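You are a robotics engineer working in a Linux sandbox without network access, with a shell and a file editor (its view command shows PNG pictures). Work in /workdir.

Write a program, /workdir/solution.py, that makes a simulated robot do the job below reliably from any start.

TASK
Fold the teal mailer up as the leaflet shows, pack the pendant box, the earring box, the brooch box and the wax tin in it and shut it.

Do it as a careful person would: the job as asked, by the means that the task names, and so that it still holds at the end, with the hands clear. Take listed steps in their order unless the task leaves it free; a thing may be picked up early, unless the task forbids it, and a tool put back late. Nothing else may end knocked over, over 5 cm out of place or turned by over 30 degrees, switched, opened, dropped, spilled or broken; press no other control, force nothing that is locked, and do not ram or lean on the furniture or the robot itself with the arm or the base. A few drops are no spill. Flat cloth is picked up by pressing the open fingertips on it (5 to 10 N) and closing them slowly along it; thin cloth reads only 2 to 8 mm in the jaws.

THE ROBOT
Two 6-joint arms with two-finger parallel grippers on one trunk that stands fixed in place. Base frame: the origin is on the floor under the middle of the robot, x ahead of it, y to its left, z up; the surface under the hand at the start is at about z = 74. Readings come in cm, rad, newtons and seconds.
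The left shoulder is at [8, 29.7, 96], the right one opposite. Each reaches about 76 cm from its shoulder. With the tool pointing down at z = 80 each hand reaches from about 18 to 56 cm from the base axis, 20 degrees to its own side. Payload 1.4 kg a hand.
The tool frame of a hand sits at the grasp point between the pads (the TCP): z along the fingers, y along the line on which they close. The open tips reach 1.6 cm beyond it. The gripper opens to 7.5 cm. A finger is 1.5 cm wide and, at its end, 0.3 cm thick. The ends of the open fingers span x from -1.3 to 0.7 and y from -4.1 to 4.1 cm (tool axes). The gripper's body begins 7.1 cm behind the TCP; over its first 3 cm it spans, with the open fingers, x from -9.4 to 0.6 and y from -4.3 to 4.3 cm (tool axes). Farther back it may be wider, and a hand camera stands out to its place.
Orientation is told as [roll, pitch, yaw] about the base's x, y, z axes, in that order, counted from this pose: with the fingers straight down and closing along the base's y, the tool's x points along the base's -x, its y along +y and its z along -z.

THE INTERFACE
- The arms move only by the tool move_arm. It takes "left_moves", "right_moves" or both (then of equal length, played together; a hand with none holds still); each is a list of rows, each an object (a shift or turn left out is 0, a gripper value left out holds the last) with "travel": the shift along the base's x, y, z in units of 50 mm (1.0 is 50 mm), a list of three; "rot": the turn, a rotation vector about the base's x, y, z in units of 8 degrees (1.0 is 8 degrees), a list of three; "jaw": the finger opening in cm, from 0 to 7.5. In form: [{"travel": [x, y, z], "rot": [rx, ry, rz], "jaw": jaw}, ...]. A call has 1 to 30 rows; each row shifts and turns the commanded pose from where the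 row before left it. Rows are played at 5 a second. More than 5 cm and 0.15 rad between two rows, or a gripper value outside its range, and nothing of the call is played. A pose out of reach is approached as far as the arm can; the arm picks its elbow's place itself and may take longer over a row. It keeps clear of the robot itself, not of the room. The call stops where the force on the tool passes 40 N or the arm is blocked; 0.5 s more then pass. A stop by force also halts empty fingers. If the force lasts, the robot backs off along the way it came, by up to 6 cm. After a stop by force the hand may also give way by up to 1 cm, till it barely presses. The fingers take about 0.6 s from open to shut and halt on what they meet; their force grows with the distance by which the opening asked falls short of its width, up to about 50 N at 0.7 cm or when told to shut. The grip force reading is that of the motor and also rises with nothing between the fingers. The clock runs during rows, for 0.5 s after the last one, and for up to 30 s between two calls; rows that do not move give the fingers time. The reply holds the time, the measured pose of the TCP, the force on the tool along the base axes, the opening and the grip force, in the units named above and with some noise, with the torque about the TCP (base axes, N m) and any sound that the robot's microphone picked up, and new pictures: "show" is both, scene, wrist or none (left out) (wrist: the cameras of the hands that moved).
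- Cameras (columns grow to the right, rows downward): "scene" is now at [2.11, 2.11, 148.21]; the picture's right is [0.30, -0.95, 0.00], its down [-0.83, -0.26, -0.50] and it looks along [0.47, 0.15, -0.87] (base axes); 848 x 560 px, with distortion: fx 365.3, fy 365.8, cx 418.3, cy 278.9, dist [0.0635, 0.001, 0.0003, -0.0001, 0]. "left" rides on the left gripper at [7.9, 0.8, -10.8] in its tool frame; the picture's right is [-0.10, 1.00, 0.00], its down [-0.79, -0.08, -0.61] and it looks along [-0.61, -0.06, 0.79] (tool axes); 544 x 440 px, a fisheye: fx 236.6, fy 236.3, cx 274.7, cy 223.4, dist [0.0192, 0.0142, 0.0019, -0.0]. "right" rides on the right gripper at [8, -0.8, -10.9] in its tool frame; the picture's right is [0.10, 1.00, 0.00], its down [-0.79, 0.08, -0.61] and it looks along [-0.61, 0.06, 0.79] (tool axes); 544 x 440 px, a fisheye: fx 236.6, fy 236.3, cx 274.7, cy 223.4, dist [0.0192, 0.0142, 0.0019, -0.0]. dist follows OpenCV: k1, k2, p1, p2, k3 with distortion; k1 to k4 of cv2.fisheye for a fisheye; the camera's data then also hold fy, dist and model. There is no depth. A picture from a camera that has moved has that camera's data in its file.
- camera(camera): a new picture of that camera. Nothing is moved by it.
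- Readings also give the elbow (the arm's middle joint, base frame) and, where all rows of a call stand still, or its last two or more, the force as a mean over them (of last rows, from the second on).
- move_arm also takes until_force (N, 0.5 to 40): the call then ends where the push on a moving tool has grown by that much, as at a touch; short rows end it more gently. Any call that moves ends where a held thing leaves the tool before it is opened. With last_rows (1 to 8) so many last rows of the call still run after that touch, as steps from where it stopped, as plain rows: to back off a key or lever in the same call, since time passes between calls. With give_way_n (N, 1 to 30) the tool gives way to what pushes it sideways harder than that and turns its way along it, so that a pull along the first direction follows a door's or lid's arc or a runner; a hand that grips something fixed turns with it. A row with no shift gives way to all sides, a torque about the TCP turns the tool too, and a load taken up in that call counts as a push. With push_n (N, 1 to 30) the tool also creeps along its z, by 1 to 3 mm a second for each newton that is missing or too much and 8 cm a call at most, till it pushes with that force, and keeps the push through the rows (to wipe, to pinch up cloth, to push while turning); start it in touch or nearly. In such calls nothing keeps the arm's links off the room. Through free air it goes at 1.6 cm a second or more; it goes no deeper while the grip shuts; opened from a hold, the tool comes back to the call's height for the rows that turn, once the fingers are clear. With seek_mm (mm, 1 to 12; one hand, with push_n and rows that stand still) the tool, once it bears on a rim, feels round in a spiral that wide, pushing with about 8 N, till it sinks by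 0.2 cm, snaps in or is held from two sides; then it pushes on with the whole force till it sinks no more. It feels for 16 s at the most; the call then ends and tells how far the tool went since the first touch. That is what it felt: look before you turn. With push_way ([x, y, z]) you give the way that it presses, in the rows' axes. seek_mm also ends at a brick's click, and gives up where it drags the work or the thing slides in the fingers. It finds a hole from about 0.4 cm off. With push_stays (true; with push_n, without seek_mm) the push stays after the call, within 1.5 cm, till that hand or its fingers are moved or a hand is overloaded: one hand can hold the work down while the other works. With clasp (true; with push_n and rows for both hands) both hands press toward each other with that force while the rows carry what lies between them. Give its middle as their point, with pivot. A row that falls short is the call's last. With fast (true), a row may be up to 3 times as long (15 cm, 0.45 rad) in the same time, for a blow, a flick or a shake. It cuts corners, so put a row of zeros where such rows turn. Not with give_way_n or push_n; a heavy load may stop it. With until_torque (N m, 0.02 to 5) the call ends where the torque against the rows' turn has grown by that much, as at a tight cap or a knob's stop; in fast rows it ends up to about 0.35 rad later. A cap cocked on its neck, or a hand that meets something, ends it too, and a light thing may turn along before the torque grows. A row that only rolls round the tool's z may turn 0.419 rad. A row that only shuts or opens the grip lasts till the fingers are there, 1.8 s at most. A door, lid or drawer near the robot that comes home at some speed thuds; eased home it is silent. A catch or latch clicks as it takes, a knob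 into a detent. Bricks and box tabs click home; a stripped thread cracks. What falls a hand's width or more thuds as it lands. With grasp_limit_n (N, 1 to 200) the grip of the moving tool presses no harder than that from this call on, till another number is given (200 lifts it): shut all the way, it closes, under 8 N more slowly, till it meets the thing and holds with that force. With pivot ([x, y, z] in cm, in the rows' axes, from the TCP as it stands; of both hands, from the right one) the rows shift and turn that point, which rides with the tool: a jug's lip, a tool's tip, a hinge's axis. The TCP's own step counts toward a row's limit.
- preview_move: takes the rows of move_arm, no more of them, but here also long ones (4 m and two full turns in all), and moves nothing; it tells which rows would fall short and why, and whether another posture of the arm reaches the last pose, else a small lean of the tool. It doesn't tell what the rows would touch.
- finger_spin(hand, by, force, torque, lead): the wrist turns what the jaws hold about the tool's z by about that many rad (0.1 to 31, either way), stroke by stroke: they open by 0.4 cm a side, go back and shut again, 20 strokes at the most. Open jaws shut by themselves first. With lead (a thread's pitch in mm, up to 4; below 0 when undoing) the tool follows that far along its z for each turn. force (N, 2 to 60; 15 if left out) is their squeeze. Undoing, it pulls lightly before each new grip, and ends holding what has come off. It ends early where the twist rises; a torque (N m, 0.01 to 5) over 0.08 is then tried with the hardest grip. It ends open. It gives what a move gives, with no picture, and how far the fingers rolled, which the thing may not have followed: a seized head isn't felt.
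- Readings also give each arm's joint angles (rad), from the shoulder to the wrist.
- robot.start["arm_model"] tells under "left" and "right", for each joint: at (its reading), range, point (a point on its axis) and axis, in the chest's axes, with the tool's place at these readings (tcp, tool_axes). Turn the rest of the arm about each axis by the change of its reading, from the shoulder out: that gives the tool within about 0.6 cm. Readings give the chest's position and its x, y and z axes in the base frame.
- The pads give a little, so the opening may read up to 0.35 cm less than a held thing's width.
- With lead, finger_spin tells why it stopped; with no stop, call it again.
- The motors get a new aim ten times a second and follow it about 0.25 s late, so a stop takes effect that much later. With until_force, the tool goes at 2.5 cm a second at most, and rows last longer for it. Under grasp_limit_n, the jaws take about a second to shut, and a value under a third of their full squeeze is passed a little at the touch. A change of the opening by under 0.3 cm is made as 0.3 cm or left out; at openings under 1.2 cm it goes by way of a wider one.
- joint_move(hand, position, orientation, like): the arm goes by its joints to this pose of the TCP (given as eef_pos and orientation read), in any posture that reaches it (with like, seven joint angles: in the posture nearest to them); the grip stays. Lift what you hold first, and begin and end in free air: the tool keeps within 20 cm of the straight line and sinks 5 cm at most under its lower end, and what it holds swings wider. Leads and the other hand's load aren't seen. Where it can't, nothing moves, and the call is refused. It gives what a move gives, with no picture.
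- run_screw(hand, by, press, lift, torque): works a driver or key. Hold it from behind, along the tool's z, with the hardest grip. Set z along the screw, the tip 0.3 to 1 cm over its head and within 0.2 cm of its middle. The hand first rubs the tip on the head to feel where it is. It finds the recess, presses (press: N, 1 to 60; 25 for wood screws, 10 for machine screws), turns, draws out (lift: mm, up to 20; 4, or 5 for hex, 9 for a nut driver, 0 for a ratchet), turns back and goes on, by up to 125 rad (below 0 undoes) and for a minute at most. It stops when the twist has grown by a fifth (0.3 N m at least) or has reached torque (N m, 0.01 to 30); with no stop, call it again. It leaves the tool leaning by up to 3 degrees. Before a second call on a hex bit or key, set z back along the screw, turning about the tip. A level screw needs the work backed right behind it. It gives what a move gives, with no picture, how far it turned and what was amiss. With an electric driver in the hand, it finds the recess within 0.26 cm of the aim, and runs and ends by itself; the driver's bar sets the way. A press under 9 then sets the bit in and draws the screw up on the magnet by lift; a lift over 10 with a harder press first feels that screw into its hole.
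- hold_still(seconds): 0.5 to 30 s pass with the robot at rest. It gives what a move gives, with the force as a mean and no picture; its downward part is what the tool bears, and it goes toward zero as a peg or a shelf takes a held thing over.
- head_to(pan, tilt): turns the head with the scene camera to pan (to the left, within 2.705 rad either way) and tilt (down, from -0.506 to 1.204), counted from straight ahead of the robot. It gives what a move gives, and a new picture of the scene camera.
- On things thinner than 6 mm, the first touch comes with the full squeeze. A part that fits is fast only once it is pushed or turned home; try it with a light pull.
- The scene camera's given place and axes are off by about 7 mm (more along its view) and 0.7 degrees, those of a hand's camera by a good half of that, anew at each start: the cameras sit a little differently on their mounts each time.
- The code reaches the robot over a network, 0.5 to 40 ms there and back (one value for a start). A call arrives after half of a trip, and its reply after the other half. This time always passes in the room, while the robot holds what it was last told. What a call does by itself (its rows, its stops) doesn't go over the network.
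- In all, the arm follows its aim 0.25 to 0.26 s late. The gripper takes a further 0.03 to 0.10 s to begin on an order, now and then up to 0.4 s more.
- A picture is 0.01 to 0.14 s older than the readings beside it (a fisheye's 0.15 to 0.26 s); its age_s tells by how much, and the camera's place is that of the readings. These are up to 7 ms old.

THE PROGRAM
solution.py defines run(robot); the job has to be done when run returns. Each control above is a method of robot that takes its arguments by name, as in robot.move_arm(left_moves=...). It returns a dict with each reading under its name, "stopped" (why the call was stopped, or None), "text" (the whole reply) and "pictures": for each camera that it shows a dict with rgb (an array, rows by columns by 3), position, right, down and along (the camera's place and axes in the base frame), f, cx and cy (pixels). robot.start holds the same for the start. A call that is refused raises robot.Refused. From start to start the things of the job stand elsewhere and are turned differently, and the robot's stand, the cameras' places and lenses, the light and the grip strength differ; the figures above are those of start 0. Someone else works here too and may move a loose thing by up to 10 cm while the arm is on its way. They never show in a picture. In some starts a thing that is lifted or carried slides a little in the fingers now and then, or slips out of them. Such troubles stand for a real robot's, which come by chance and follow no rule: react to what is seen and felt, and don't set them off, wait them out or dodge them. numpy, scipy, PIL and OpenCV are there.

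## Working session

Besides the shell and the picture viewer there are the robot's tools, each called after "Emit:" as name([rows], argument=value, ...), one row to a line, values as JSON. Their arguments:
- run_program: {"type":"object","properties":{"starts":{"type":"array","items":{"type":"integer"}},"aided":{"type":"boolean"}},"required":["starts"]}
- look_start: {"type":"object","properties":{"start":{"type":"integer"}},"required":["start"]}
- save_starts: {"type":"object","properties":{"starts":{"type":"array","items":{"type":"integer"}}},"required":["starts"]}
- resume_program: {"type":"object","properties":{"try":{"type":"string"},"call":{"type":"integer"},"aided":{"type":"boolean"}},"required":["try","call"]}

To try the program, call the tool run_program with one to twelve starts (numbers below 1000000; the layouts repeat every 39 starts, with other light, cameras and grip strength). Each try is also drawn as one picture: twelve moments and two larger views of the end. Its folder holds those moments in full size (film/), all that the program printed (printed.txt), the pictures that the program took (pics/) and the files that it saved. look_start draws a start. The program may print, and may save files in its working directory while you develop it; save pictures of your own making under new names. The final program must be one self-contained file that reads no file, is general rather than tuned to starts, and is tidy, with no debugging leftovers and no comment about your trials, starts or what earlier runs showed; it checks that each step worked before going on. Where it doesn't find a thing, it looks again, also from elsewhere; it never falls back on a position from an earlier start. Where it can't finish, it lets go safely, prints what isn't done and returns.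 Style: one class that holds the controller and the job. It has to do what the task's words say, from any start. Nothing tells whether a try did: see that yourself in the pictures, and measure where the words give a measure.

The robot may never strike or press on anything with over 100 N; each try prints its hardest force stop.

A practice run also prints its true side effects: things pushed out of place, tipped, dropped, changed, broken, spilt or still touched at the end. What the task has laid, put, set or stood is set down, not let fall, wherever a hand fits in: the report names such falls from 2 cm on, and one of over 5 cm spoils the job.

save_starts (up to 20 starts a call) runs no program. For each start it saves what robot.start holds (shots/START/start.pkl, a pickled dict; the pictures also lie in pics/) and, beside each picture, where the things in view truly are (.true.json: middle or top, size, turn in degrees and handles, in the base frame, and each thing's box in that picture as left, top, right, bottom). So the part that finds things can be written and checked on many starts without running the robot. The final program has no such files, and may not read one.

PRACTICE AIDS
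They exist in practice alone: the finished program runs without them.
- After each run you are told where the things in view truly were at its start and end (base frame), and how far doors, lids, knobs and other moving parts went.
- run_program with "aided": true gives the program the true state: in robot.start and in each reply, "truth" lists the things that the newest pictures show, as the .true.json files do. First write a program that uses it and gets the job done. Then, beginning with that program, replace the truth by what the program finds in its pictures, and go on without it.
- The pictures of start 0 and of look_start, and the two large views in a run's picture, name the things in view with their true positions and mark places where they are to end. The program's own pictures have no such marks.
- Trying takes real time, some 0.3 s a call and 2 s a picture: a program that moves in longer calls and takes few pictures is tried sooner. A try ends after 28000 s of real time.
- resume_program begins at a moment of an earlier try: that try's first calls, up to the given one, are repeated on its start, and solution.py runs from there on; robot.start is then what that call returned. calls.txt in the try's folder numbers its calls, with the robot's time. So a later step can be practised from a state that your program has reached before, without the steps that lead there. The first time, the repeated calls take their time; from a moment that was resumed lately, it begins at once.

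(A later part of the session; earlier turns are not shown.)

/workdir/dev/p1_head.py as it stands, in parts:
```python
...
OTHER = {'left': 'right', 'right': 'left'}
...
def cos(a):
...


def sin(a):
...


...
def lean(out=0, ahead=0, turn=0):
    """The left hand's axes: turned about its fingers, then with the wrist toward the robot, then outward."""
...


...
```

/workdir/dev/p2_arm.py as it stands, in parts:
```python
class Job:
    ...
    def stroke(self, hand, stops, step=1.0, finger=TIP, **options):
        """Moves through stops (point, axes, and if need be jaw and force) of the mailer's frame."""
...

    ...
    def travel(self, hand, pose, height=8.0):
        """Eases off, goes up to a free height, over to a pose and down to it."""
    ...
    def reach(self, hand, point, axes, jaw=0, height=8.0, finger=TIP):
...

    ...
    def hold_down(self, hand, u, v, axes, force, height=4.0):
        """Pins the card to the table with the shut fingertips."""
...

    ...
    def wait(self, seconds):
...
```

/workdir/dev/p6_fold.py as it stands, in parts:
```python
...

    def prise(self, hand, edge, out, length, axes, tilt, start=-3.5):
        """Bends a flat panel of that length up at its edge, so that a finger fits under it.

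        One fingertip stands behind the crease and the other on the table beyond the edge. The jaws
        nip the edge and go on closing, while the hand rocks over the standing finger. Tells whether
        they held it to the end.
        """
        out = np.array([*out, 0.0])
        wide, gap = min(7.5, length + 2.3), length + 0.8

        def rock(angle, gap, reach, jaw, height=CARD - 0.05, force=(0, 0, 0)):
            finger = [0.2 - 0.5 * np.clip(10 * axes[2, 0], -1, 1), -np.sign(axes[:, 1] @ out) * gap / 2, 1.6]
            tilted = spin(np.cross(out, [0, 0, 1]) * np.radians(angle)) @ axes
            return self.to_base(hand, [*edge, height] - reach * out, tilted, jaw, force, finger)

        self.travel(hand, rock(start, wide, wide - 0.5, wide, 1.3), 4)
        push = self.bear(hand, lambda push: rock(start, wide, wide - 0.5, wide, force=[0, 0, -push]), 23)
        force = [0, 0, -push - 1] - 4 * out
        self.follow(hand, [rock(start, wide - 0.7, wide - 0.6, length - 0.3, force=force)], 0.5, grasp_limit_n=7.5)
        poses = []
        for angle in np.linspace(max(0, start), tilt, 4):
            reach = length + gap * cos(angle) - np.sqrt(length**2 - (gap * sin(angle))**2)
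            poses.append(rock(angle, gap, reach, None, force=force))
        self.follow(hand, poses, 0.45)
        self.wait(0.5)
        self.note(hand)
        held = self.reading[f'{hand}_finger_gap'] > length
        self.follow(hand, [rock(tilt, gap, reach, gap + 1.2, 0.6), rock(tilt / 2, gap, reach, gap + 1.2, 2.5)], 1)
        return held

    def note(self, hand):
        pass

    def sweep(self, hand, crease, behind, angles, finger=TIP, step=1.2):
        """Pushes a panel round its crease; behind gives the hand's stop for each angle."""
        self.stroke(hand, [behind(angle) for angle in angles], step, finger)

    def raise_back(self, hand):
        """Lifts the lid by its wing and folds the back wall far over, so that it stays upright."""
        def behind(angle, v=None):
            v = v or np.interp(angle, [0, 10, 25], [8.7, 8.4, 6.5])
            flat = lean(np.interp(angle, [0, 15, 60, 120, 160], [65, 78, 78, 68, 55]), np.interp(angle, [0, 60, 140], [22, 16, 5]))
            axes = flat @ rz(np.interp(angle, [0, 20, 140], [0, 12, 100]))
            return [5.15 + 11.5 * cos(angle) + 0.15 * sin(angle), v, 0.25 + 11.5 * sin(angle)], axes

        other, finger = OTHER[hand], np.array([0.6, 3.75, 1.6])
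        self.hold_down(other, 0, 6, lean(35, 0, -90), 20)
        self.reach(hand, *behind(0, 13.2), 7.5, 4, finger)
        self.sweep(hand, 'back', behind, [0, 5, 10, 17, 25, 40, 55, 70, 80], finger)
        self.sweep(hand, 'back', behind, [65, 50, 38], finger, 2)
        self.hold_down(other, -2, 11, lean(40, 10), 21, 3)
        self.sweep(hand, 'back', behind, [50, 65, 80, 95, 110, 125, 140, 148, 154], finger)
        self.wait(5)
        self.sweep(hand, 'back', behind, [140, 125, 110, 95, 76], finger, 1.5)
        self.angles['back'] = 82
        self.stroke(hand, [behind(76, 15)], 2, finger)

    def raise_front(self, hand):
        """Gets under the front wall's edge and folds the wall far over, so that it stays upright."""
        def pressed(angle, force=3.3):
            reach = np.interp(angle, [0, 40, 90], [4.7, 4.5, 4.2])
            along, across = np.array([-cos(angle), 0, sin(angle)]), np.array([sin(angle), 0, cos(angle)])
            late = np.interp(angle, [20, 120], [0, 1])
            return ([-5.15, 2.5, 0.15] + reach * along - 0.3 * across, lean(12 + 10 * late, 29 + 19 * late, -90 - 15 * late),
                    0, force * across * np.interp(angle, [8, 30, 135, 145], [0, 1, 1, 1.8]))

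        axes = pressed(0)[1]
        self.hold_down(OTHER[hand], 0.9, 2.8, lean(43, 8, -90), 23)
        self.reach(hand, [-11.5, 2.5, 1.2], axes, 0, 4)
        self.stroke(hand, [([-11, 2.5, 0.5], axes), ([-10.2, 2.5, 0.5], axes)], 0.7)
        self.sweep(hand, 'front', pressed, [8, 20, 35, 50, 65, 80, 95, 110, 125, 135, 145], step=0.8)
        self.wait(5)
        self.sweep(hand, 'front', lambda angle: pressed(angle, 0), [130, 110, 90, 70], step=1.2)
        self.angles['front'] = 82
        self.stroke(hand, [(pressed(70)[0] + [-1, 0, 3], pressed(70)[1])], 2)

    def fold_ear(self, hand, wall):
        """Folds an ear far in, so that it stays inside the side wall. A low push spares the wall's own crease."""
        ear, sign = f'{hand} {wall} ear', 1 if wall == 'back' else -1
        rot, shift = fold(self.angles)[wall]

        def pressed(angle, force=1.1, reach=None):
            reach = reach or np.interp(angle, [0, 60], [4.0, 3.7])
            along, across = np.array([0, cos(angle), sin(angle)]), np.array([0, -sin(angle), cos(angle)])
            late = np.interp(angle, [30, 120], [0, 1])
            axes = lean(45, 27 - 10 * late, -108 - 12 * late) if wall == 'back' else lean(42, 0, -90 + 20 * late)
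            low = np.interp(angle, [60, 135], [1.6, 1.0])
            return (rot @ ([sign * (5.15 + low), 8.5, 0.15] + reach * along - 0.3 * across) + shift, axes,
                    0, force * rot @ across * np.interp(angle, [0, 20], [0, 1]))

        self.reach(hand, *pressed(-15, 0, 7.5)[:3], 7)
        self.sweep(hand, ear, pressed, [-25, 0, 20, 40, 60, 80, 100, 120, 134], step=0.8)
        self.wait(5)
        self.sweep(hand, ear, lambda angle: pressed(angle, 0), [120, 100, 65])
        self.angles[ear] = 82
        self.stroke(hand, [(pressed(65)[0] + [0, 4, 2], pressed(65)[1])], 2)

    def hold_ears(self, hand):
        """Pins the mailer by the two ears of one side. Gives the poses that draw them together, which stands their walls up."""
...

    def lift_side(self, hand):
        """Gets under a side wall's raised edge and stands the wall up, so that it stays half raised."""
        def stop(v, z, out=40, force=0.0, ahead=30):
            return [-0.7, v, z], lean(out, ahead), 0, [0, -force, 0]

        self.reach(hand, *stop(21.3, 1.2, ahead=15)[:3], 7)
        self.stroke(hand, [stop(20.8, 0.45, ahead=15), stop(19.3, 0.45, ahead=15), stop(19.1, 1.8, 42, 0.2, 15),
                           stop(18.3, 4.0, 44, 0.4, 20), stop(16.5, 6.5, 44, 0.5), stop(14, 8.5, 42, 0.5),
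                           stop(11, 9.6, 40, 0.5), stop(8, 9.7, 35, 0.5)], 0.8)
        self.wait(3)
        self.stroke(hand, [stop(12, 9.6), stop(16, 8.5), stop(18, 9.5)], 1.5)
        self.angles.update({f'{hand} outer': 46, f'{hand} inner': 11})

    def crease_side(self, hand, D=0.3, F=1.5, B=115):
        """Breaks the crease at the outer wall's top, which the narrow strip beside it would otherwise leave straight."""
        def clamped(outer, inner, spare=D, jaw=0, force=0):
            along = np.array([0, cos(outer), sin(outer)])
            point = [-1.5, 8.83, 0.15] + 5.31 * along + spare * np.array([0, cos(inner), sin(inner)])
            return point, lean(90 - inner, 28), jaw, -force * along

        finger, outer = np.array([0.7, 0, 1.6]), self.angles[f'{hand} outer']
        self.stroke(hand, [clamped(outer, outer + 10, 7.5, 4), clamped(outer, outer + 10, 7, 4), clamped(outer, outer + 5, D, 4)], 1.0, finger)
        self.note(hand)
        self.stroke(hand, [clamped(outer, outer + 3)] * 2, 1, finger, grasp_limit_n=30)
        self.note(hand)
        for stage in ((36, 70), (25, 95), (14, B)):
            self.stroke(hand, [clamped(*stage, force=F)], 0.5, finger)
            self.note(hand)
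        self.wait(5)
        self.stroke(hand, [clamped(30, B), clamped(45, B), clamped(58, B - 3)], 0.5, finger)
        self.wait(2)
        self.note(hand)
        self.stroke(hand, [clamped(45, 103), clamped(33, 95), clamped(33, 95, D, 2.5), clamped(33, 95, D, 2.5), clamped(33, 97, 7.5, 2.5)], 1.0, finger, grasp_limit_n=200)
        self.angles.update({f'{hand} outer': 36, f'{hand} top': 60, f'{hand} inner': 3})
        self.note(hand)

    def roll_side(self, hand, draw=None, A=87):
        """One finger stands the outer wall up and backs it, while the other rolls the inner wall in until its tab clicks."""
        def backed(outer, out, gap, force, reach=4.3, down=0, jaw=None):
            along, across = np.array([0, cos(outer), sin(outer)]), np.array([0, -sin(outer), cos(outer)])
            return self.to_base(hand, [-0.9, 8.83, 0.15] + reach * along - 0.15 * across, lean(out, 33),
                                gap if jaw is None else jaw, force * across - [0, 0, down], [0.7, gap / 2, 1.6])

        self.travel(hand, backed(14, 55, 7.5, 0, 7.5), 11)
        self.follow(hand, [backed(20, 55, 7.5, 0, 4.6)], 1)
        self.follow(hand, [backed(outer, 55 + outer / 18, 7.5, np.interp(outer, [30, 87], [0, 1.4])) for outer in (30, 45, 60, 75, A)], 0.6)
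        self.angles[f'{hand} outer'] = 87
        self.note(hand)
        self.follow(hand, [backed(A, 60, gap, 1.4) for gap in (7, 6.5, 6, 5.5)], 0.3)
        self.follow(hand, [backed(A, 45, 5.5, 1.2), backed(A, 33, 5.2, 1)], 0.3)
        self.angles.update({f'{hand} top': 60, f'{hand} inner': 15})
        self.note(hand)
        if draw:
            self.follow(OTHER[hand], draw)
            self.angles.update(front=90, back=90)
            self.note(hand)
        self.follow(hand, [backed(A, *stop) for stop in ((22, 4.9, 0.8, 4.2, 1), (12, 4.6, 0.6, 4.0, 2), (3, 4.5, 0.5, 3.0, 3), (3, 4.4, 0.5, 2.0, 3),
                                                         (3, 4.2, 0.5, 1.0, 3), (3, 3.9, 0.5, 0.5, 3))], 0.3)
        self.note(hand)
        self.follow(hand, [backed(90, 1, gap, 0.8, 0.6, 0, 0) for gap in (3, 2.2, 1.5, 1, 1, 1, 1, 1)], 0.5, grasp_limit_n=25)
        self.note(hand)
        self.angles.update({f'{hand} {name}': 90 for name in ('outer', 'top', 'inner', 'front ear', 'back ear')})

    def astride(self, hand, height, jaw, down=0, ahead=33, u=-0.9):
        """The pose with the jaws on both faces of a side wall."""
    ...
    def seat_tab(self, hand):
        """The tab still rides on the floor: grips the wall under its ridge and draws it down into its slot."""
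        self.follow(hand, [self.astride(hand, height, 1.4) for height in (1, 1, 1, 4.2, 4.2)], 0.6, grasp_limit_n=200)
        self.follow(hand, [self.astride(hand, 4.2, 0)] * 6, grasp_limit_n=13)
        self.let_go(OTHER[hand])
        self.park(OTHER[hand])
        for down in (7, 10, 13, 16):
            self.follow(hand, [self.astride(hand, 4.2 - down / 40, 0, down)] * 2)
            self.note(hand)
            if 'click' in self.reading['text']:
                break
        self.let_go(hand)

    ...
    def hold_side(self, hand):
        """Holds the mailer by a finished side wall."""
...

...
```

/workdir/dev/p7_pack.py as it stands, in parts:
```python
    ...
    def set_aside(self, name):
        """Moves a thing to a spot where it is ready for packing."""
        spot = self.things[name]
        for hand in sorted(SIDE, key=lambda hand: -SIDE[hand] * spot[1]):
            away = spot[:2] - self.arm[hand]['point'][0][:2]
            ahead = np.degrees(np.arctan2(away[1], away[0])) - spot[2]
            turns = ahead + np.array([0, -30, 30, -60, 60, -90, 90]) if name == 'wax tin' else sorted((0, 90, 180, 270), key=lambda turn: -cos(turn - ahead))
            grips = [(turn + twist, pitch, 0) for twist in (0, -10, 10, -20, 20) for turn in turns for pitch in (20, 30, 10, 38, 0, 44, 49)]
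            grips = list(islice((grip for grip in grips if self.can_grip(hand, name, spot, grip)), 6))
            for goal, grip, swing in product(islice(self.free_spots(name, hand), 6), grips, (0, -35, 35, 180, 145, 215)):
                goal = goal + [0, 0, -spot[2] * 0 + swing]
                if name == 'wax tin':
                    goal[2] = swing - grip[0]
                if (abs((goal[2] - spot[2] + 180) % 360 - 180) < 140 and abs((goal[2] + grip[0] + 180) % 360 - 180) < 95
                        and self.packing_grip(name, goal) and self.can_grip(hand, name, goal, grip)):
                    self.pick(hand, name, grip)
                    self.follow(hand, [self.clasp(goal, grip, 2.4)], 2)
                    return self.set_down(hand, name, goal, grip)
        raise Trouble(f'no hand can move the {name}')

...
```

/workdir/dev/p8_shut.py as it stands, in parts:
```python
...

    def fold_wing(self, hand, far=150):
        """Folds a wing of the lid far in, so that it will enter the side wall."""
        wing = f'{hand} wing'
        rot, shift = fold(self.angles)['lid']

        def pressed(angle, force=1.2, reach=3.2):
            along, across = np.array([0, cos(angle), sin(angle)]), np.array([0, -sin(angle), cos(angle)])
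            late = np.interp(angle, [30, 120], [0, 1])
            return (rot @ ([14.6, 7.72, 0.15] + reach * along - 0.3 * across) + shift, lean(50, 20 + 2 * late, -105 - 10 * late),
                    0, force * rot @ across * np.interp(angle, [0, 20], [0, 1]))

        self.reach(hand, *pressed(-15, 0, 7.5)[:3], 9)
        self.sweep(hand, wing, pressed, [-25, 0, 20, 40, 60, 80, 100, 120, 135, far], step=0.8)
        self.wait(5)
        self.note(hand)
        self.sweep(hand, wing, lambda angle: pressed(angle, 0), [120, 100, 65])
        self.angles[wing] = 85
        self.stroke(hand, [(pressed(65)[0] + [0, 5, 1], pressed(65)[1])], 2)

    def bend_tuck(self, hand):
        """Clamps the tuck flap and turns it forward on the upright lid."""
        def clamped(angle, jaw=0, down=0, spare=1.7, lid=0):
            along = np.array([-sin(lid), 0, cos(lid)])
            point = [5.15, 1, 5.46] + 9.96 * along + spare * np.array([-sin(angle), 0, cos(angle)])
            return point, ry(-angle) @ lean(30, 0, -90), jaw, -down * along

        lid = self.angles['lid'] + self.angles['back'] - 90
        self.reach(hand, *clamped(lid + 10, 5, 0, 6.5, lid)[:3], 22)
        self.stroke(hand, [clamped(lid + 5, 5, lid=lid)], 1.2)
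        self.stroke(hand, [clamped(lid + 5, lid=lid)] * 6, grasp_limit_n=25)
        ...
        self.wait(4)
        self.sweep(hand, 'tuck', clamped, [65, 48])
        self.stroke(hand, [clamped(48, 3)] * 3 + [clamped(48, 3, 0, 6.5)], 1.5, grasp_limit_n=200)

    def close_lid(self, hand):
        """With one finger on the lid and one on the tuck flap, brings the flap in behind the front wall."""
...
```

```bash
cd /workdir/dev; mkdir -p ../bak; tar czf ../bak/dev_062.tgz *.py *.sh; python - <<'E'
import re
s=open('p7_pack.py').read()
s=s.replace('''                goal = goal + [0, 0, -spot[2] * 0 + swing]
                if name == 'wax tin':
                    goal[2] = swing - grip[0]
''','''                goal = np.r_[goal[:2], swing - grip[0] if name == 'wax tin' else swing + 90]
''').replace(', 2.4)',', 2.8)')
open('p7_pack.py','w').write(s)
for f in ('p6_fold.py','p8_shut.py'):
    s=open(f).read()
    s=s.replace('''    def note(self, hand):
        pass

''','')
    s=re.sub(r'\n *self\.note\(hand\)','',s)
    s=s.replace("def sweep(self, hand, crease, behind,","def sweep(self, hand, behind,")
    s=re.sub(r"self\.sweep\(hand, ('\w+'|ear|wing), ","self.sweep(hand, ",s)
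    open(f,'w').write(s)
s=open('p6_fold.py').read()
s=s.replace('''    def prise(self, hand, edge, out, length, axes, tilt, start=-3.5):''','''    def prise(self, hand, panel, edge, out, length, axes, tilt):''')
s=s.replace(''' while the hand rocks over the standing finger. Tells whether
        they held it to the end.
''',''' while the hand rocks over the standing finger.
''')
s=s.replace('''        wide, gap = min(7.5, length + 2.3), length + 0.8
''','''        wide, gap, start = min(7.5, length + 2.3), length + 0.8, (-3.5, 0, -2.5)[self.round % 3]
''')
s=s.replace('''        held = self.reading[f'{hand}_finger_gap'] > length
''','''        self.angles[panel] = 12 if self.reading[f'{hand}_finger_gap'] > length else 5
''').replace("        return held\n","")
s=s.replace('''        self.reach(hand, *behind(0, 13.2), 7.5, 4, finger)
        self.sweep(hand, behind, [0, 5, 10, 17, 25, 40, 55, 70, 80], finger)
''','''        start = max(0, self.angles['back'] - 12)
        self.reach(hand, *behind(start, 13.2), 7.5, 4, finger)
        self.sweep(hand, behind, [start] + [angle for angle in (5, 10, 17, 25, 40, 55, 70, 80) if angle > start], finger)
''')
s=s.replace("self.angles['back'] = 82","self.angles['back'] = 78").replace("self.angles['front'] = 82","self.angles['front'] = 78").replace("self.angles[ear] = 82","self.angles[ear] = 80")
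s=s.replace('''        self.reach(hand, *pressed(-15, 0, 7.5)[:3], 7)
''','''        self.hold_down(OTHER[hand], -0.3, 3, lean(42, 4, -90), 20, 9)
        self.reach(hand, *pressed(-15, 0, 7.5)[:3], 7)
''')
s=s.replace('''        self.reach(hand, *stop(21.3, 1.2, ahead=15)[:3], 7)
''','''        self.hold_for_side(hand)
        self.reach(hand, *stop(21.3, 1.2, ahead=15)[:3], 7)
''')
s=s.replace('''    def lift_side(self, hand):''','''    def hold_for_side(self, hand):
        """Holds the mailer with the other hand: by that hand's side wall if it stands, else on the floor."""
        if OTHER[hand] in self.latched:
            self.hold_side(OTHER[hand])
        else:
            self.hold_down(OTHER[hand], 0, 3.5, lean(40, 4, -90), 20, 9)

    def lift_side(self, hand):''')
s=s.replace("def crease_side(self, hand, D=0.3, F=1.5, B=115):","def crease_side(self, hand):")
a=s.index("        def clamped(outer, inner, spare=D"); b=s.index("    def roll_side")
s=s[:a]+'''        def clamped(outer, inner, jaw=0, spare=0.35, force=0):
            along = np.array([0, cos(outer), sin(outer)])
            point = [-1.5, 8.83, 0.15] + 5.31 * along + spare * np.array([0, cos(inner), sin(inner)])
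            return point, lean(90 - inner, 28), jaw, -force * along

        finger, outer = np.array([0.7, 0, 1.6]), self.angles[f'{hand} outer']
        inner = outer + self.angles[f'{hand} top'] + self.angles[f'{hand} inner']
        self.hold_for_side(hand)
        self.reach(hand, *clamped(outer, inner, 4, 7.5)[:3], 11, finger)
        self.stroke(hand, [clamped(outer, (outer + inner) / 2, 4)], 1.0, finger)
        self.stroke(hand, [clamped(outer, outer + 3)] * 2, 1, finger, grasp_limit_n=30)
        for stage in ((36, 70), (25, 95), (14, 115)):
            self.stroke(hand, [clamped(*stage, force=1.5)], 0.5, finger)
        self.wait(5)
        self.stroke(hand, [clamped(30, 115), clamped(45, 115), clamped(58, 112)], 0.5, finger)
        self.wait(2)
        self.stroke(hand, [clamped(45, 103), clamped(33, 95), clamped(33, 95, 2.5), clamped(33, 95, 2.5), clamped(33, 97, 2.5, 7.5)],
                    1.0, finger, grasp_limit_n=200)
        self.angles.update({f'{hand} outer': 36, f'{hand} top': 48, f'{hand} inner': 10})

'''+s[b:]
s=s.replace("def roll_side(self, hand, draw=None, A=87):","def roll_side(self, hand):")
s=s.replace("        self.travel(hand, backed(14, 55, 7.5, 0, 7.5), 11)\n","        draw = self.hold_side(OTHER[hand]) if self.latched else self.hold_ears(OTHER[hand])\n        self.travel(hand, backed(14, 55, 7.5, 0, 7.5), 11)\n")
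s=s.replace("75, A)]","75, 87)]").replace("backed(A,","backed(87,")
s=s.replace('''for name in ('outer', 'top', 'inner', 'front ear', 'back ear')})
''','''for name in ('outer', 'top', 'inner', 'front ear', 'back ear')})
        self.seat_tab(hand)
''')
s=s.replace('''            if 'click' in self.reading['text']:
                break
''','''            if hand in self.latched:
                break
''')
open('p6_fold.py','w').write(s)
s=open('p8_shut.py').read()
s=s.replace("def fold_wing(self, hand, far=150):","def fold_wing(self, hand):").replace("135, far]","135, 160]")
s=s.replace("        self.reach(hand, *pressed(-15, 0, 7.5)[:3], 9)\n","        self.hold_side(OTHER[hand])\n        self.reach(hand, *pressed(-15, 0, 7.5)[:3], 9)\n")
s=s.replace("clamped(48, 3, 0, 6.5)], 1.5, grasp_limit_n=200)\n","clamped(48, 3, 0, 6.5)], 1.5, grasp_limit_n=200)\n        self.angles['tuck'] = 45\n")
open('p8_shut.py','w').write(s)
E
sed -n '/def roll_side/,$p' p6_fold.py; cat p8_shut.py | tail -24; grep -h "click" ../runs/05[7-9]_start33/printed.txt | head -5
```

```text
    def roll_side(self, hand):
        """One finger stands the outer wall up and backs it, while the other rolls the inner wall in until its tab clicks."""
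        def backed(outer, out, gap, force, reach=4.3, down=0, jaw=None):
            along, across = np.array([0, cos(outer), sin(outer)]), np.array([0, -sin(outer), cos(outer)])
            return self.to_base(hand, [-0.9, 8.83, 0.15] + reach * along - 0.15 * across, lean(out, 33),
                                gap if jaw is None else jaw, force * across - [0, 0, down], [0.7, gap / 2, 1.6])

        draw = self.hold_side(OTHER[hand]) if self.latched else self.hold_ears(OTHER[hand])
        self.travel(hand, backed(14, 55, 7.5, 0, 7.5), 11)
        self.follow(hand, [backed(20, 55, 7.5, 0, 4.6)], 1)
        self.follow(hand, [backed(outer, 55 + outer / 18, 7.5, np.interp(outer, [30, 87], [0, 1.4])) for outer in (30, 45, 60, 75, 87)], 0.6)
        self.angles[f'{hand} outer'] = 87
        self.follow(hand, [backed(87, 60, gap, 1.4) for gap in (7, 6.5, 6, 5.5)], 0.3)
        self.follow(hand, [backed(87, 45, 5.5, 1.2), backed(87, 33, 5.2, 1)], 0.3)
        self.angles.update({f'{hand} top': 60, f'{hand} inner': 15})
        if draw:
            self.follow(OTHER[hand], draw)
            self.angles.update(front=90, back=90)
        self.follow(hand, [backed(87, *stop) for stop in ((22, 4.9, 0.8, 4.2, 1), (12, 4.6, 0.6, 4.0, 2), (3, 4.5, 0.5, 3.0, 3), (3, 4.4, 0.5, 2.0, 3),
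                                                         (3, 4.2, 0.5, 1.0, 3), (3, 3.9, 0.5, 0.5, 3))], 0.3)
        self.follow(hand, [backed(90, 1, gap, 0.8, 0.6, 0, 0) for gap in (3, 2.2, 1.5, 1, 1, 1, 1, 1)], 0.5, grasp_limit_n=25)
        self.angles.update({f'{hand} {name}': 90 for name in ('outer', 'top', 'inner', 'front ear', 'back ear')})
        self.seat_tab(hand)

    def astride(self, hand, height, jaw, down=0, ahead=33, u=-0.9):
        """The pose with the jaws on both faces of a side wall."""
        return self.to_base(hand, [u, 8.5, height], lean(0, ahead), jaw, [0, 0, -down], [0.7, 0, 1.6])

    def seat_tab(self, hand):
        """The tab still rides on the floor: grips the wall under its ridge and draws it down into its slot."""
        self.follow(hand, [self.astride(hand, height, 1.4) for height in (1, 1, 1, 4.2, 4.2)], 0.6, grasp_limit_n=200)
        self.follow(hand, [self.astride(hand, 4.2, 0)] * 6, grasp_limit_n=13)
        self.let_go(OTHER[hand])
        self.park(OTHER[hand])
        for down in (7, 10, 13, 16):
            self.follow(hand, [self.astride(hand, 4.2 - down / 40, 0, down)] * 2)
            if hand in self.latched:
                break
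        self.let_go(hand)

    def press_ridge(self, hand):
        """Presses a side wall's tab right home, with the fingers' slanted edges across its ridge."""
        def pressing(push):
            return self.to_base(hand, [-1.3, 8.3, 5.7], lean(35, 0, 90), 3, [0, 0, -push], [-1.3, 0, 0.5])

        tcp, *rest = pressing(0)
        self.travel(hand, (tcp + [0, 0, 1.2], *rest), 8)
        self.bear(hand, pressing, 20)

    def hold_side(self, hand):
        """Holds the mailer by a finished side wall."""
        self.travel(hand, self.astride(hand, 3.1, 3.5, 0, 45, -1.7), 8)
        self.follow(hand, [self.astride(hand, 3.1, 0, down, 45, -1.7) for down in (0, 0, 0, 0, 0, 0, 6)], grasp_limit_n=30)

    def let_go(self, hand):
        """Opens the jaws where they are, and eases off."""
        jaw = max(3.0, self.reading[f'{hand}_finger_gap'])
        self.play({hand: [(self.joints[hand], min(jaw, 7.5), k * self.push[hand]) for k in (1, 0.7, 0.3, 0)]}, grasp_limit_n=200)
        self.sweep(hand, clamped, [65, 48])
        self.stroke(hand, [clamped(48, 3)] * 3 + [clamped(48, 3, 0, 6.5)], 1.5, grasp_limit_n=200)
        self.angles['tuck'] = 45

    def close_lid(self, hand):
        """With one finger on the lid and one on the tuck flap, brings the flap in behind the front wall."""
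        def cornered(lid, pitch, depth=1.6, gap=2.6, down=0):
            along, across = np.array([-sin(lid), 0, cos(lid)]), np.array([-cos(lid), 0, -sin(lid)])
            point = [5.15, 2, 5.46] + (9.96 - depth) * along - 0.15 * across
            return self.to_base(hand, point, ry(-pitch) @ lean(30, 0, -90), gap, [0, 0, -down], [0.7, gap / 2, 1.6])

        self.travel(hand, cornered(0, 5, -4.5), 22)
        for depth in (-2, -1, 0, 1, 1.6):
            self.follow(hand, [cornered(0, 3, depth, down=np.interp(depth, [-2, 0], [0, 2.5]))], 0.6)
            self.angles['tuck'] = 90 + np.degrees(np.arctan2(depth, 2.6))
        for lid in (15, 30, 45, 58, 65, 70):
            self.angles['lid'] = lid
            self.follow(hand, [cornered(lid, 3 + 0.8 * lid, down=2)], 0.7)
        self.angles['tuck'] = 100
        self.follow(hand, [cornered(72, 35, down=1.5), cornered(75, 15, down=1.5), cornered(76, 15, gap=5, down=1.5)], 0.7)
        for lid, down in ((82, 2), (90, 3), (92, 6)):
            self.angles.update(lid=lid, tuck=90)
            self.follow(hand, [cornered(lid, 12, gap=5, down=down)], 0.5)
        self.wait(6)
  [232] heard: click [-2.0, 0.3, 16.5] [-0.1, -2.4, 11.5]
  [231] heard: click [-2.0, -0.2, 17.6] [1.9, -0.8, -1.0]
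  [284] heard: click [-0.9, 0.4, -1.0] [-3.9, -0.2, 17.6]
```

```bash
cd /workdir/dev; ls; wc -l p[0-9]_*.py devtail.py dry.py geo.py; cat p1_head.py
```

```text
cam.py
d.sh
devtail.py
dry.py
e1.py
e2.py
e3.py
e4.py
e5.py
e6.py
e7.py
e8.py
e9.py
geo.py
job.py
kin.py
lib0.py
mk.sh
p1_head.py
p2_arm.py
p3_cal.py
p4_see.py
p5_move.py
p6_fold.py
p7_pack.py
p8_shut.py
rec.py
sheet.py
t1.py
v1.py
v2.py
v3.py
v4.py
vis0.py
vis1.py
  287 p1_head.py
  226 p2_arm.py
  178 p3_cal.py
  120 p4_see.py
   91 p5_move.py
  207 p6_fold.py
  118 p7_pack.py
   59 p8_shut.py
   98 devtail.py
   86 dry.py
   89 geo.py
 1559 total
"""Folds the teal mailer up, packs the four things in it and shuts it.

Lengths are in cm and angles in degrees, joint angles in rad. The mailer's frame has its origin
on the table under the middle of the floor panel, u toward the lid and v to the left. Strokes
are written for the left hand and mirrored for the right one.
"""
import re
from itertools import islice, product

import cv2
import numpy as np
from scipy.optimize import least_squares
from scipy.spatial import cKDTree
from scipy.spatial.transform import Rotation

TABLE = 74.0
CARD = 0.3
SIDE = {'left': 1, 'right': -1}
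OTHER = {'left': 'right', 'right': 'left'}
JOINTS = [0, 1, 3, 4, 5, 6]
DOWN = np.diag([-1.0, 1.0, -1.0])       # the tool's axes with the fingers straight down
TIP = np.array([0.2, 0.0, 1.6])         # between the fingertips, in the tool's frame
FREE = np.zeros(6)                      # a push: force, and torque about the TCP
STIFFNESS = np.array([15000, 25000, 14000, 1400, 1400, 670])     # of the joints, in N cm per rad
PLATE = np.array([(16.5, y, z) for y in range(-40, 41, 2) for z in (81.5, 84, 87)])     # the robot's own front edge

# The mailer's left half: name -> (parent, hinge runs along, hinge's place, outline when flat).
CUT = {
    'floor': (None, None, 0, [(-5.15, 8.83), (5.15, 8.83)]),
    'front': ('floor', 'v', -5.15, [(-9.4, 0), (-9.55, 0.55), (-9.95, 0.95), (-10.5, 1.1), (-10.5, 8.5), (-5.15, 8.5)]),
    'back': ('floor', 'v', 5.15, [(5.15, 8.5), (10.47, 8.5)]),
    'lid': ('back', 'v', 10.47, [(10.47, 7.72), (20.43, 7.72)]),
    'tuck': ('lid', 'v', 20.43, [(20.43, 7.27), (23.2, 7.27), (24.1, 7.0), (24.8, 6.3), (25.1, 5.3)]),
    'front ear': ('front', 'u', 8.5, [(-10.37, 8.5), (-10.13, 10.85), (-8.7, 13.2), (-5.8, 13.2), (-5.5, 12.9), (-5.5, 8.5)]),
    'back ear': ('back', 'u', 8.5, [(5.5, 8.5), (5.5, 12.9), (5.8, 13.2), (8.7, 13.2), (10.13, 10.85), (10.37, 8.5)]),
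    'outer': ('floor', 'u', 8.83, [(-5.28, 8.83), (-5.28, 14.14), (5.28, 14.14), (5.28, 8.83)]),
    'top': ('outer', 'u', 14.14, [(-4.97, 14.14), (-4.93, 14.81), (4.93, 14.81), (4.97, 14.14)]),
    'inner': ('top', 'u', 14.81, [(-4.93, 14.81), (-4.63, 19.97), (4.63, 19.97), (4.93, 14.81)]),
    'wing': ('lid', 'u', 7.72, [(10.7, 7.72), (10.75, 8.4), (11.5, 9.4), (12.3, 10.3), (13.1, 11.05), (14.1, 11.7),
                                (15.2, 12.13), (18.3, 12.13), (19.85, 7.72)]),
}

THINGS = {'pendant box': (5.6, 4.0, 1.8), 'earring box': (4.0, 3.6, 1.8), 'brooch box': (4.8, 3.6, 1.8), 'wax tin': (3.8, 3.8, 1.7)}
WOOD = np.array([135, 108, 64])         # pictures are balanced to give the table this colour
HUES = {'pendant box': (-0.09, 0.15, -0.9), 'earring box': (0.13, -0.01, 0.05), 'brooch box': (0.02, -0.04, 0.3),
        'wax tin': (0.36, -0.08, -0.35)}
# Where the things go, in their order: u, v, the hand's pitch, and how far before the thing's middle the fingertips are.
SLOTS = {'wax tin': (2.4, 3.2, 43, 0.6), 'brooch box': (2.4, -3.2, 43, 0.6),
         'pendant box': (-1.8, 2.7, 27, 0.1), 'earring box': (-1.8, -3.5, 27, 0.1)}
BENCH = np.array([42.0, 0.0, 0.0])      # the place where both hands reach all round the mailer


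class Trouble(Exception):
    """A step did not work and cannot be mended."""


def spin(vector):
    """The rotation matrix of a rotation vector in rad."""
    angle = np.linalg.norm(vector)
    if angle < 1e-12:
        return np.eye(3)
    x, y, z = np.asarray(vector) / angle
    k = np.array([[0, -z, y], [z, 0, -x], [-y, x, 0]])
    return np.eye(3) + np.sin(angle) * k + (1 - np.cos(angle)) * k @ k


def rx(a):
    return spin([np.radians(a), 0, 0])


def ry(a):
    return spin([0, np.radians(a), 0])


def rz(a):
    return spin([0, 0, np.radians(a)])


def cos(a):
    return np.cos(np.radians(a))


def sin(a):
    return np.sin(np.radians(a))


def turn_between(start, end):
    return Rotation.from_matrix(end @ start.T).as_rotvec()


def upright(matrix):
    """The rotation nearest to a matrix of rounded figures."""
    u, _, vt = np.linalg.svd(matrix)
    return u @ vt


def lean(out=0, ahead=0, turn=0):
    """The left hand's axes: turned about its fingers, then with the wrist toward the robot, then outward."""
    return rx(-out) @ ry(-ahead) @ rz(turn) @ DOWN


def lowest(axes, y=0):
    """The lowest point of a fingertip in the tool's frame, for the left hand with these axes."""
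    return TIP - np.array([0.5, 0.15, 0]) * np.clip(10 * axes[2], -1, 1) + [0, y, 0]


def make_panels():
    """All panels: name -> (parent, point on the hinge, axis that folds it up, anticlockwise outline)."""
    panels = {}
    for name, (parent, along, place, half) in CUT.items():
        half = np.array(half, float)
        if along == 'u':
            shapes = {f'{hand} {name}': (parent if parent in panels else f'{hand} {parent}', [0, s * place, CARD / 2],
                                         [s, 0, 0], half * [1, s]) for hand, s in SIDE.items()}
        else:
            whole = np.vstack([half, (half[half[:, 1] > 0] * [1, -1])[::-1]])
            shapes = {name: (parent, [place, 0, CARD / 2], [0, -np.sign(place), 0], whole)}
        for key, (parent, point, axis, outline) in shapes.items():
            if cv2.contourArea(outline.astype(np.float32), oriented=True) < 0:
                outline = outline[::-1]
            panels[key] = (parent, np.array(point, float), np.array(axis, float), outline)
    return panels


def make_edges():
    """Short pieces of the card's cut edges and creases: panel, middle when flat, half run, outward normal, whether cut."""
    panels, points, runs = [], [], []
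    for number, (_, _, _, outline) in enumerate(PANELS.values()):
        for a, b in zip(outline, np.roll(outline, -1, 0)):
            count = max(1, int(np.linalg.norm(b - a) / 0.5))
            for k in range(count):
                panels.append(number)
                points.append([*(a + (b - a) * (k + 0.5) / count), 0])
                runs.append([*((b - a) / count / 2), 0])
    normals = np.cross(runs, [0, 0, 1]) / np.linalg.norm(runs, axis=1)[:, None]
    return np.array(panels), np.array(points), np.array(runs), normals, panel_at(points + 0.5 * normals) < 0


def make_plan():
    """The flat card as a map with a pixel for each mm, which holds the panels' numbers."""
    plan = np.full((600, 600), -1, np.int16)
    for number, (_, _, _, outline) in enumerate(PANELS.values()):
        cv2.fillPoly(plan, [np.round(10 * outline + 300).astype(np.int32)], number)
    return plan


def panel_at(points):
    u, v = np.moveaxis(np.clip(10 * points[..., :2] + 300.5, 0, 599).astype(int), -1, 0)
    return PLAN[v, u]


PANELS = make_panels()
CREASES = list(PANELS)[1:]
PLAN = make_plan()
EDGE_PANEL, EDGE_POINT, EDGE_RUN, EDGE_NORMAL, EDGE_CUT = make_edges()


def fold(angles):
    """Every panel's rotation and shift from its flat place, for the given crease angles."""
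    poses = {None: (np.eye(3), np.zeros(3))}
    for name, (parent, point, axis, _) in PANELS.items():
        rot, shift = poses[parent]
        turn = spin(axis * np.radians(angles.get(name, 0)))
        poses[name] = (rot @ turn, shift + rot @ (point - turn @ point))
    return poses


def frame(place):
    """Rotation and origin of a frame on the table, given as x, y and turn."""
    return rz(place[2]), np.array([place[0], place[1], TABLE])


def project(picture, points, eye=None):
    """Pixels of points in the base frame, seen from eye (place and axes) or from the picture's own."""
    place, axes = eye or picture['eye']
    local = (np.asarray(points, float) - place) @ axes
    x, y, z = local[..., 0], local[..., 1], local[..., 2]
    k = picture['dist']
    if picture['model'] == 'fisheye':
        r = np.hypot(x, y)
        t = np.arctan2(r, z)
        scale = t * (1 + t**2 * (k[0] + t**2 * (k[1] + t**2 * (k[2] + t**2 * k[3])))) / np.maximum(r, 1e-9)
        a, b = x * scale, y * scale
    else:
        x, y = x / z, y / z
        r2 = x * x + y * y
        scale = 1 + r2 * (k[0] + r2 * (k[1] + r2 * k[4]))
        a = x * scale + 2 * k[2] * x * y + k[3] * (r2 + 2 * x * x)
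        b = y * scale + k[2] * (r2 + 2 * y * y) + 2 * k[3] * x * y
    return np.stack([picture['cx'] + picture['f'] * a, picture['cy'] + picture['fy'] * b], -1)


def sample(image, pixels):
    pixels = pixels.astype(np.float32)
    return cv2.remap(image, pixels[..., 0], pixels[..., 1], cv2.INTER_LINEAR)


def hues(colours, blur):
    """Redness, blueness and brightness of balanced colours."""
    r, g, b = cv2.split(cv2.GaussianBlur(colours, (0, 0), blur))
    total = r + g + b + 25
    return (r - g) / total, (b - g) / total, np.log(total / np.float32(WOOD.sum() + 25))


def grid(xs, ys, height=0.0):
    """Points that high over the table, a row for each x."""
    return np.stack(np.meshgrid(xs, ys, [TABLE + height], indexing='ij'), -1)[:, :, 0]


def window(pixels, picture, margin):
    """The rows and columns of a picture round some pixels."""
    size = picture['rgb'].shape[1::-1]
    low = np.clip(pixels.reshape(-1, 2).min(0) - margin, 0, np.subtract(size, 4)).astype(int)
    high = np.clip(pixels.reshape(-1, 2).max(0) + margin, low + 4, size).astype(int)
    return slice(low[1], high[1]), slice(low[0], high[0])


def paint(part, shapes, gaps=()):
    """Paints shapes into a part of a picture and gaps into them, as softly as a camera sees them."""
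    rows, columns = part
    size = (columns.stop - columns.start, rows.stop - rows.start)
    canvas = np.zeros((3 * size[1], 3 * size[0]), np.uint8)
    for outlines, value in [(shape[None], 255) for shape in shapes] + [(gaps, 0)] * (len(gaps) > 0):
        cv2.fillPoly(canvas, ((outlines - [columns.start, rows.start]) * 48 + 16.5).astype(np.int32), value, shift=4)
    return cv2.GaussianBlur(cv2.resize(canvas, size, interpolation=cv2.INTER_AREA) / np.float32(255), (0, 0), 1.0)


def refine(misfit, x, steps, scales=(3, 2, 1, 1)):
    """Least squares for a misfit that is rough on a fine scale. Gives the best figures and their cost."""
    miss = misfit(x)
    for scale in scales:
        slopes = np.stack([misfit(x + step) - misfit(x - step) for step in np.diag(scale * steps / 2)], 1)
        shift = np.clip(np.linalg.lstsq(slopes, -miss, rcond=None)[0], -5, 5) * scale * steps
        x, miss = min([(x, miss)] + [(x + k * shift, misfit(x + k * shift)) for k in (0.4, 1, 2)],
                      key=lambda trial: trial[1] @ trial[1])
    return x, miss @ miss


def outline(name, spot, height):
    """The corners of a thing at a spot (x, y and turn), that high over the table."""
    length, width, _ = THINGS[name]
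    corners = ([(0.47 * cos(a), 0.47 * sin(a), 0) for a in range(0, 360, 20)] if length == width
               else [(0.5, 0.5, 0), (-0.5, 0.5, 0), (-0.5, -0.5, 0), (0.5, -0.5, 0)])
    rot, origin = frame(spot)
    return (np.array(corners) * [length, width, 0]) @ rot.T + origin + [0, 0, height]


def lay_out(angles, place):
    """The rotations and shifts that take the flat panels to where they are in the base frame."""
    rot, origin = frame(place)
    rots, shifts = zip(*list(fold(angles).values())[1:])
    return rot @ np.array(rots), np.array(shifts) @ rot.T + origin


def card_points(angles, place):
    """The points along all the card's edges in the base frame."""
    rots, shifts = lay_out(angles, place)
    return np.einsum('nij,nj->ni', rots[EDGE_PANEL], EDGE_POINT + [0, 0, CARD / 2]) + shifts[EDGE_PANEL]


def draw_card(picture, part, rots, shifts):
    """The mailer as it would look in a part of a picture: its faces are teal, its cut edges are not."""
    rot, shift = rots[EDGE_PANEL], shifts[EDGE_PANEL]
    corners = np.stack([EDGE_POINT + k * EDGE_RUN + [0, 0, z] for k, z in ((-1, 0), (1, 0), (1, CARD), (-1, CARD))], 1)
    corners = corners @ rot.transpose(0, 2, 1) + shift[:, None]
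    pixels = project(picture, corners)
    faces = [pixels[EDGE_PANEL == number, k] for number in range(len(PANELS)) for k in (0, 3)]
    eye, middle, normal = picture['eye'][0], corners.mean(1), np.einsum('nij,nj->ni', rot, EDGE_NORMAL)
    shown = EDGE_CUT & (((eye - middle) * normal).sum(1) > 0)
    start, end = ((points - shifts[:, None]) @ rots - [0, 0, CARD / 2] for points in ((middle + 0.1 * normal)[shown], eye))
    through = start[..., 2:] / (start[..., 2:] - end[..., 2:])
    shown[shown] = ~((through[..., 0] > 0) & (through[..., 0] < 1)
                     & (panel_at(start + through * (end - start)) == np.arange(len(PANELS))[:, None])).any(0)
    return paint(part, faces, pixels[shown])


def grazes(pose, points, margin):
    """Whether a hand in this pose comes that near to any of the points."""
    x, y, z = ((points - pose[0]) @ pose[1]).T
    depth = TIP[2] - z
    wide = np.where(depth > 7, 4.5, (pose[2] or 0) / 2 + 0.25 + 0.25 * depth)
    hand = ((depth > -margin) & (depth < 26) & (x < 0.7 + margin) & (np.abs(y) < wide + margin)
            & (-x < np.minimum(0.3 + 1.2 * depth, 9.5) + margin))
    camera = np.linalg.norm([x - 8, y, z + 11], axis=0) < 2.5 + margin
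    return (hand | camera | (np.linalg.norm([x + 4.4, y, z + 20], axis=0) < 8.5 + margin)).any()
```

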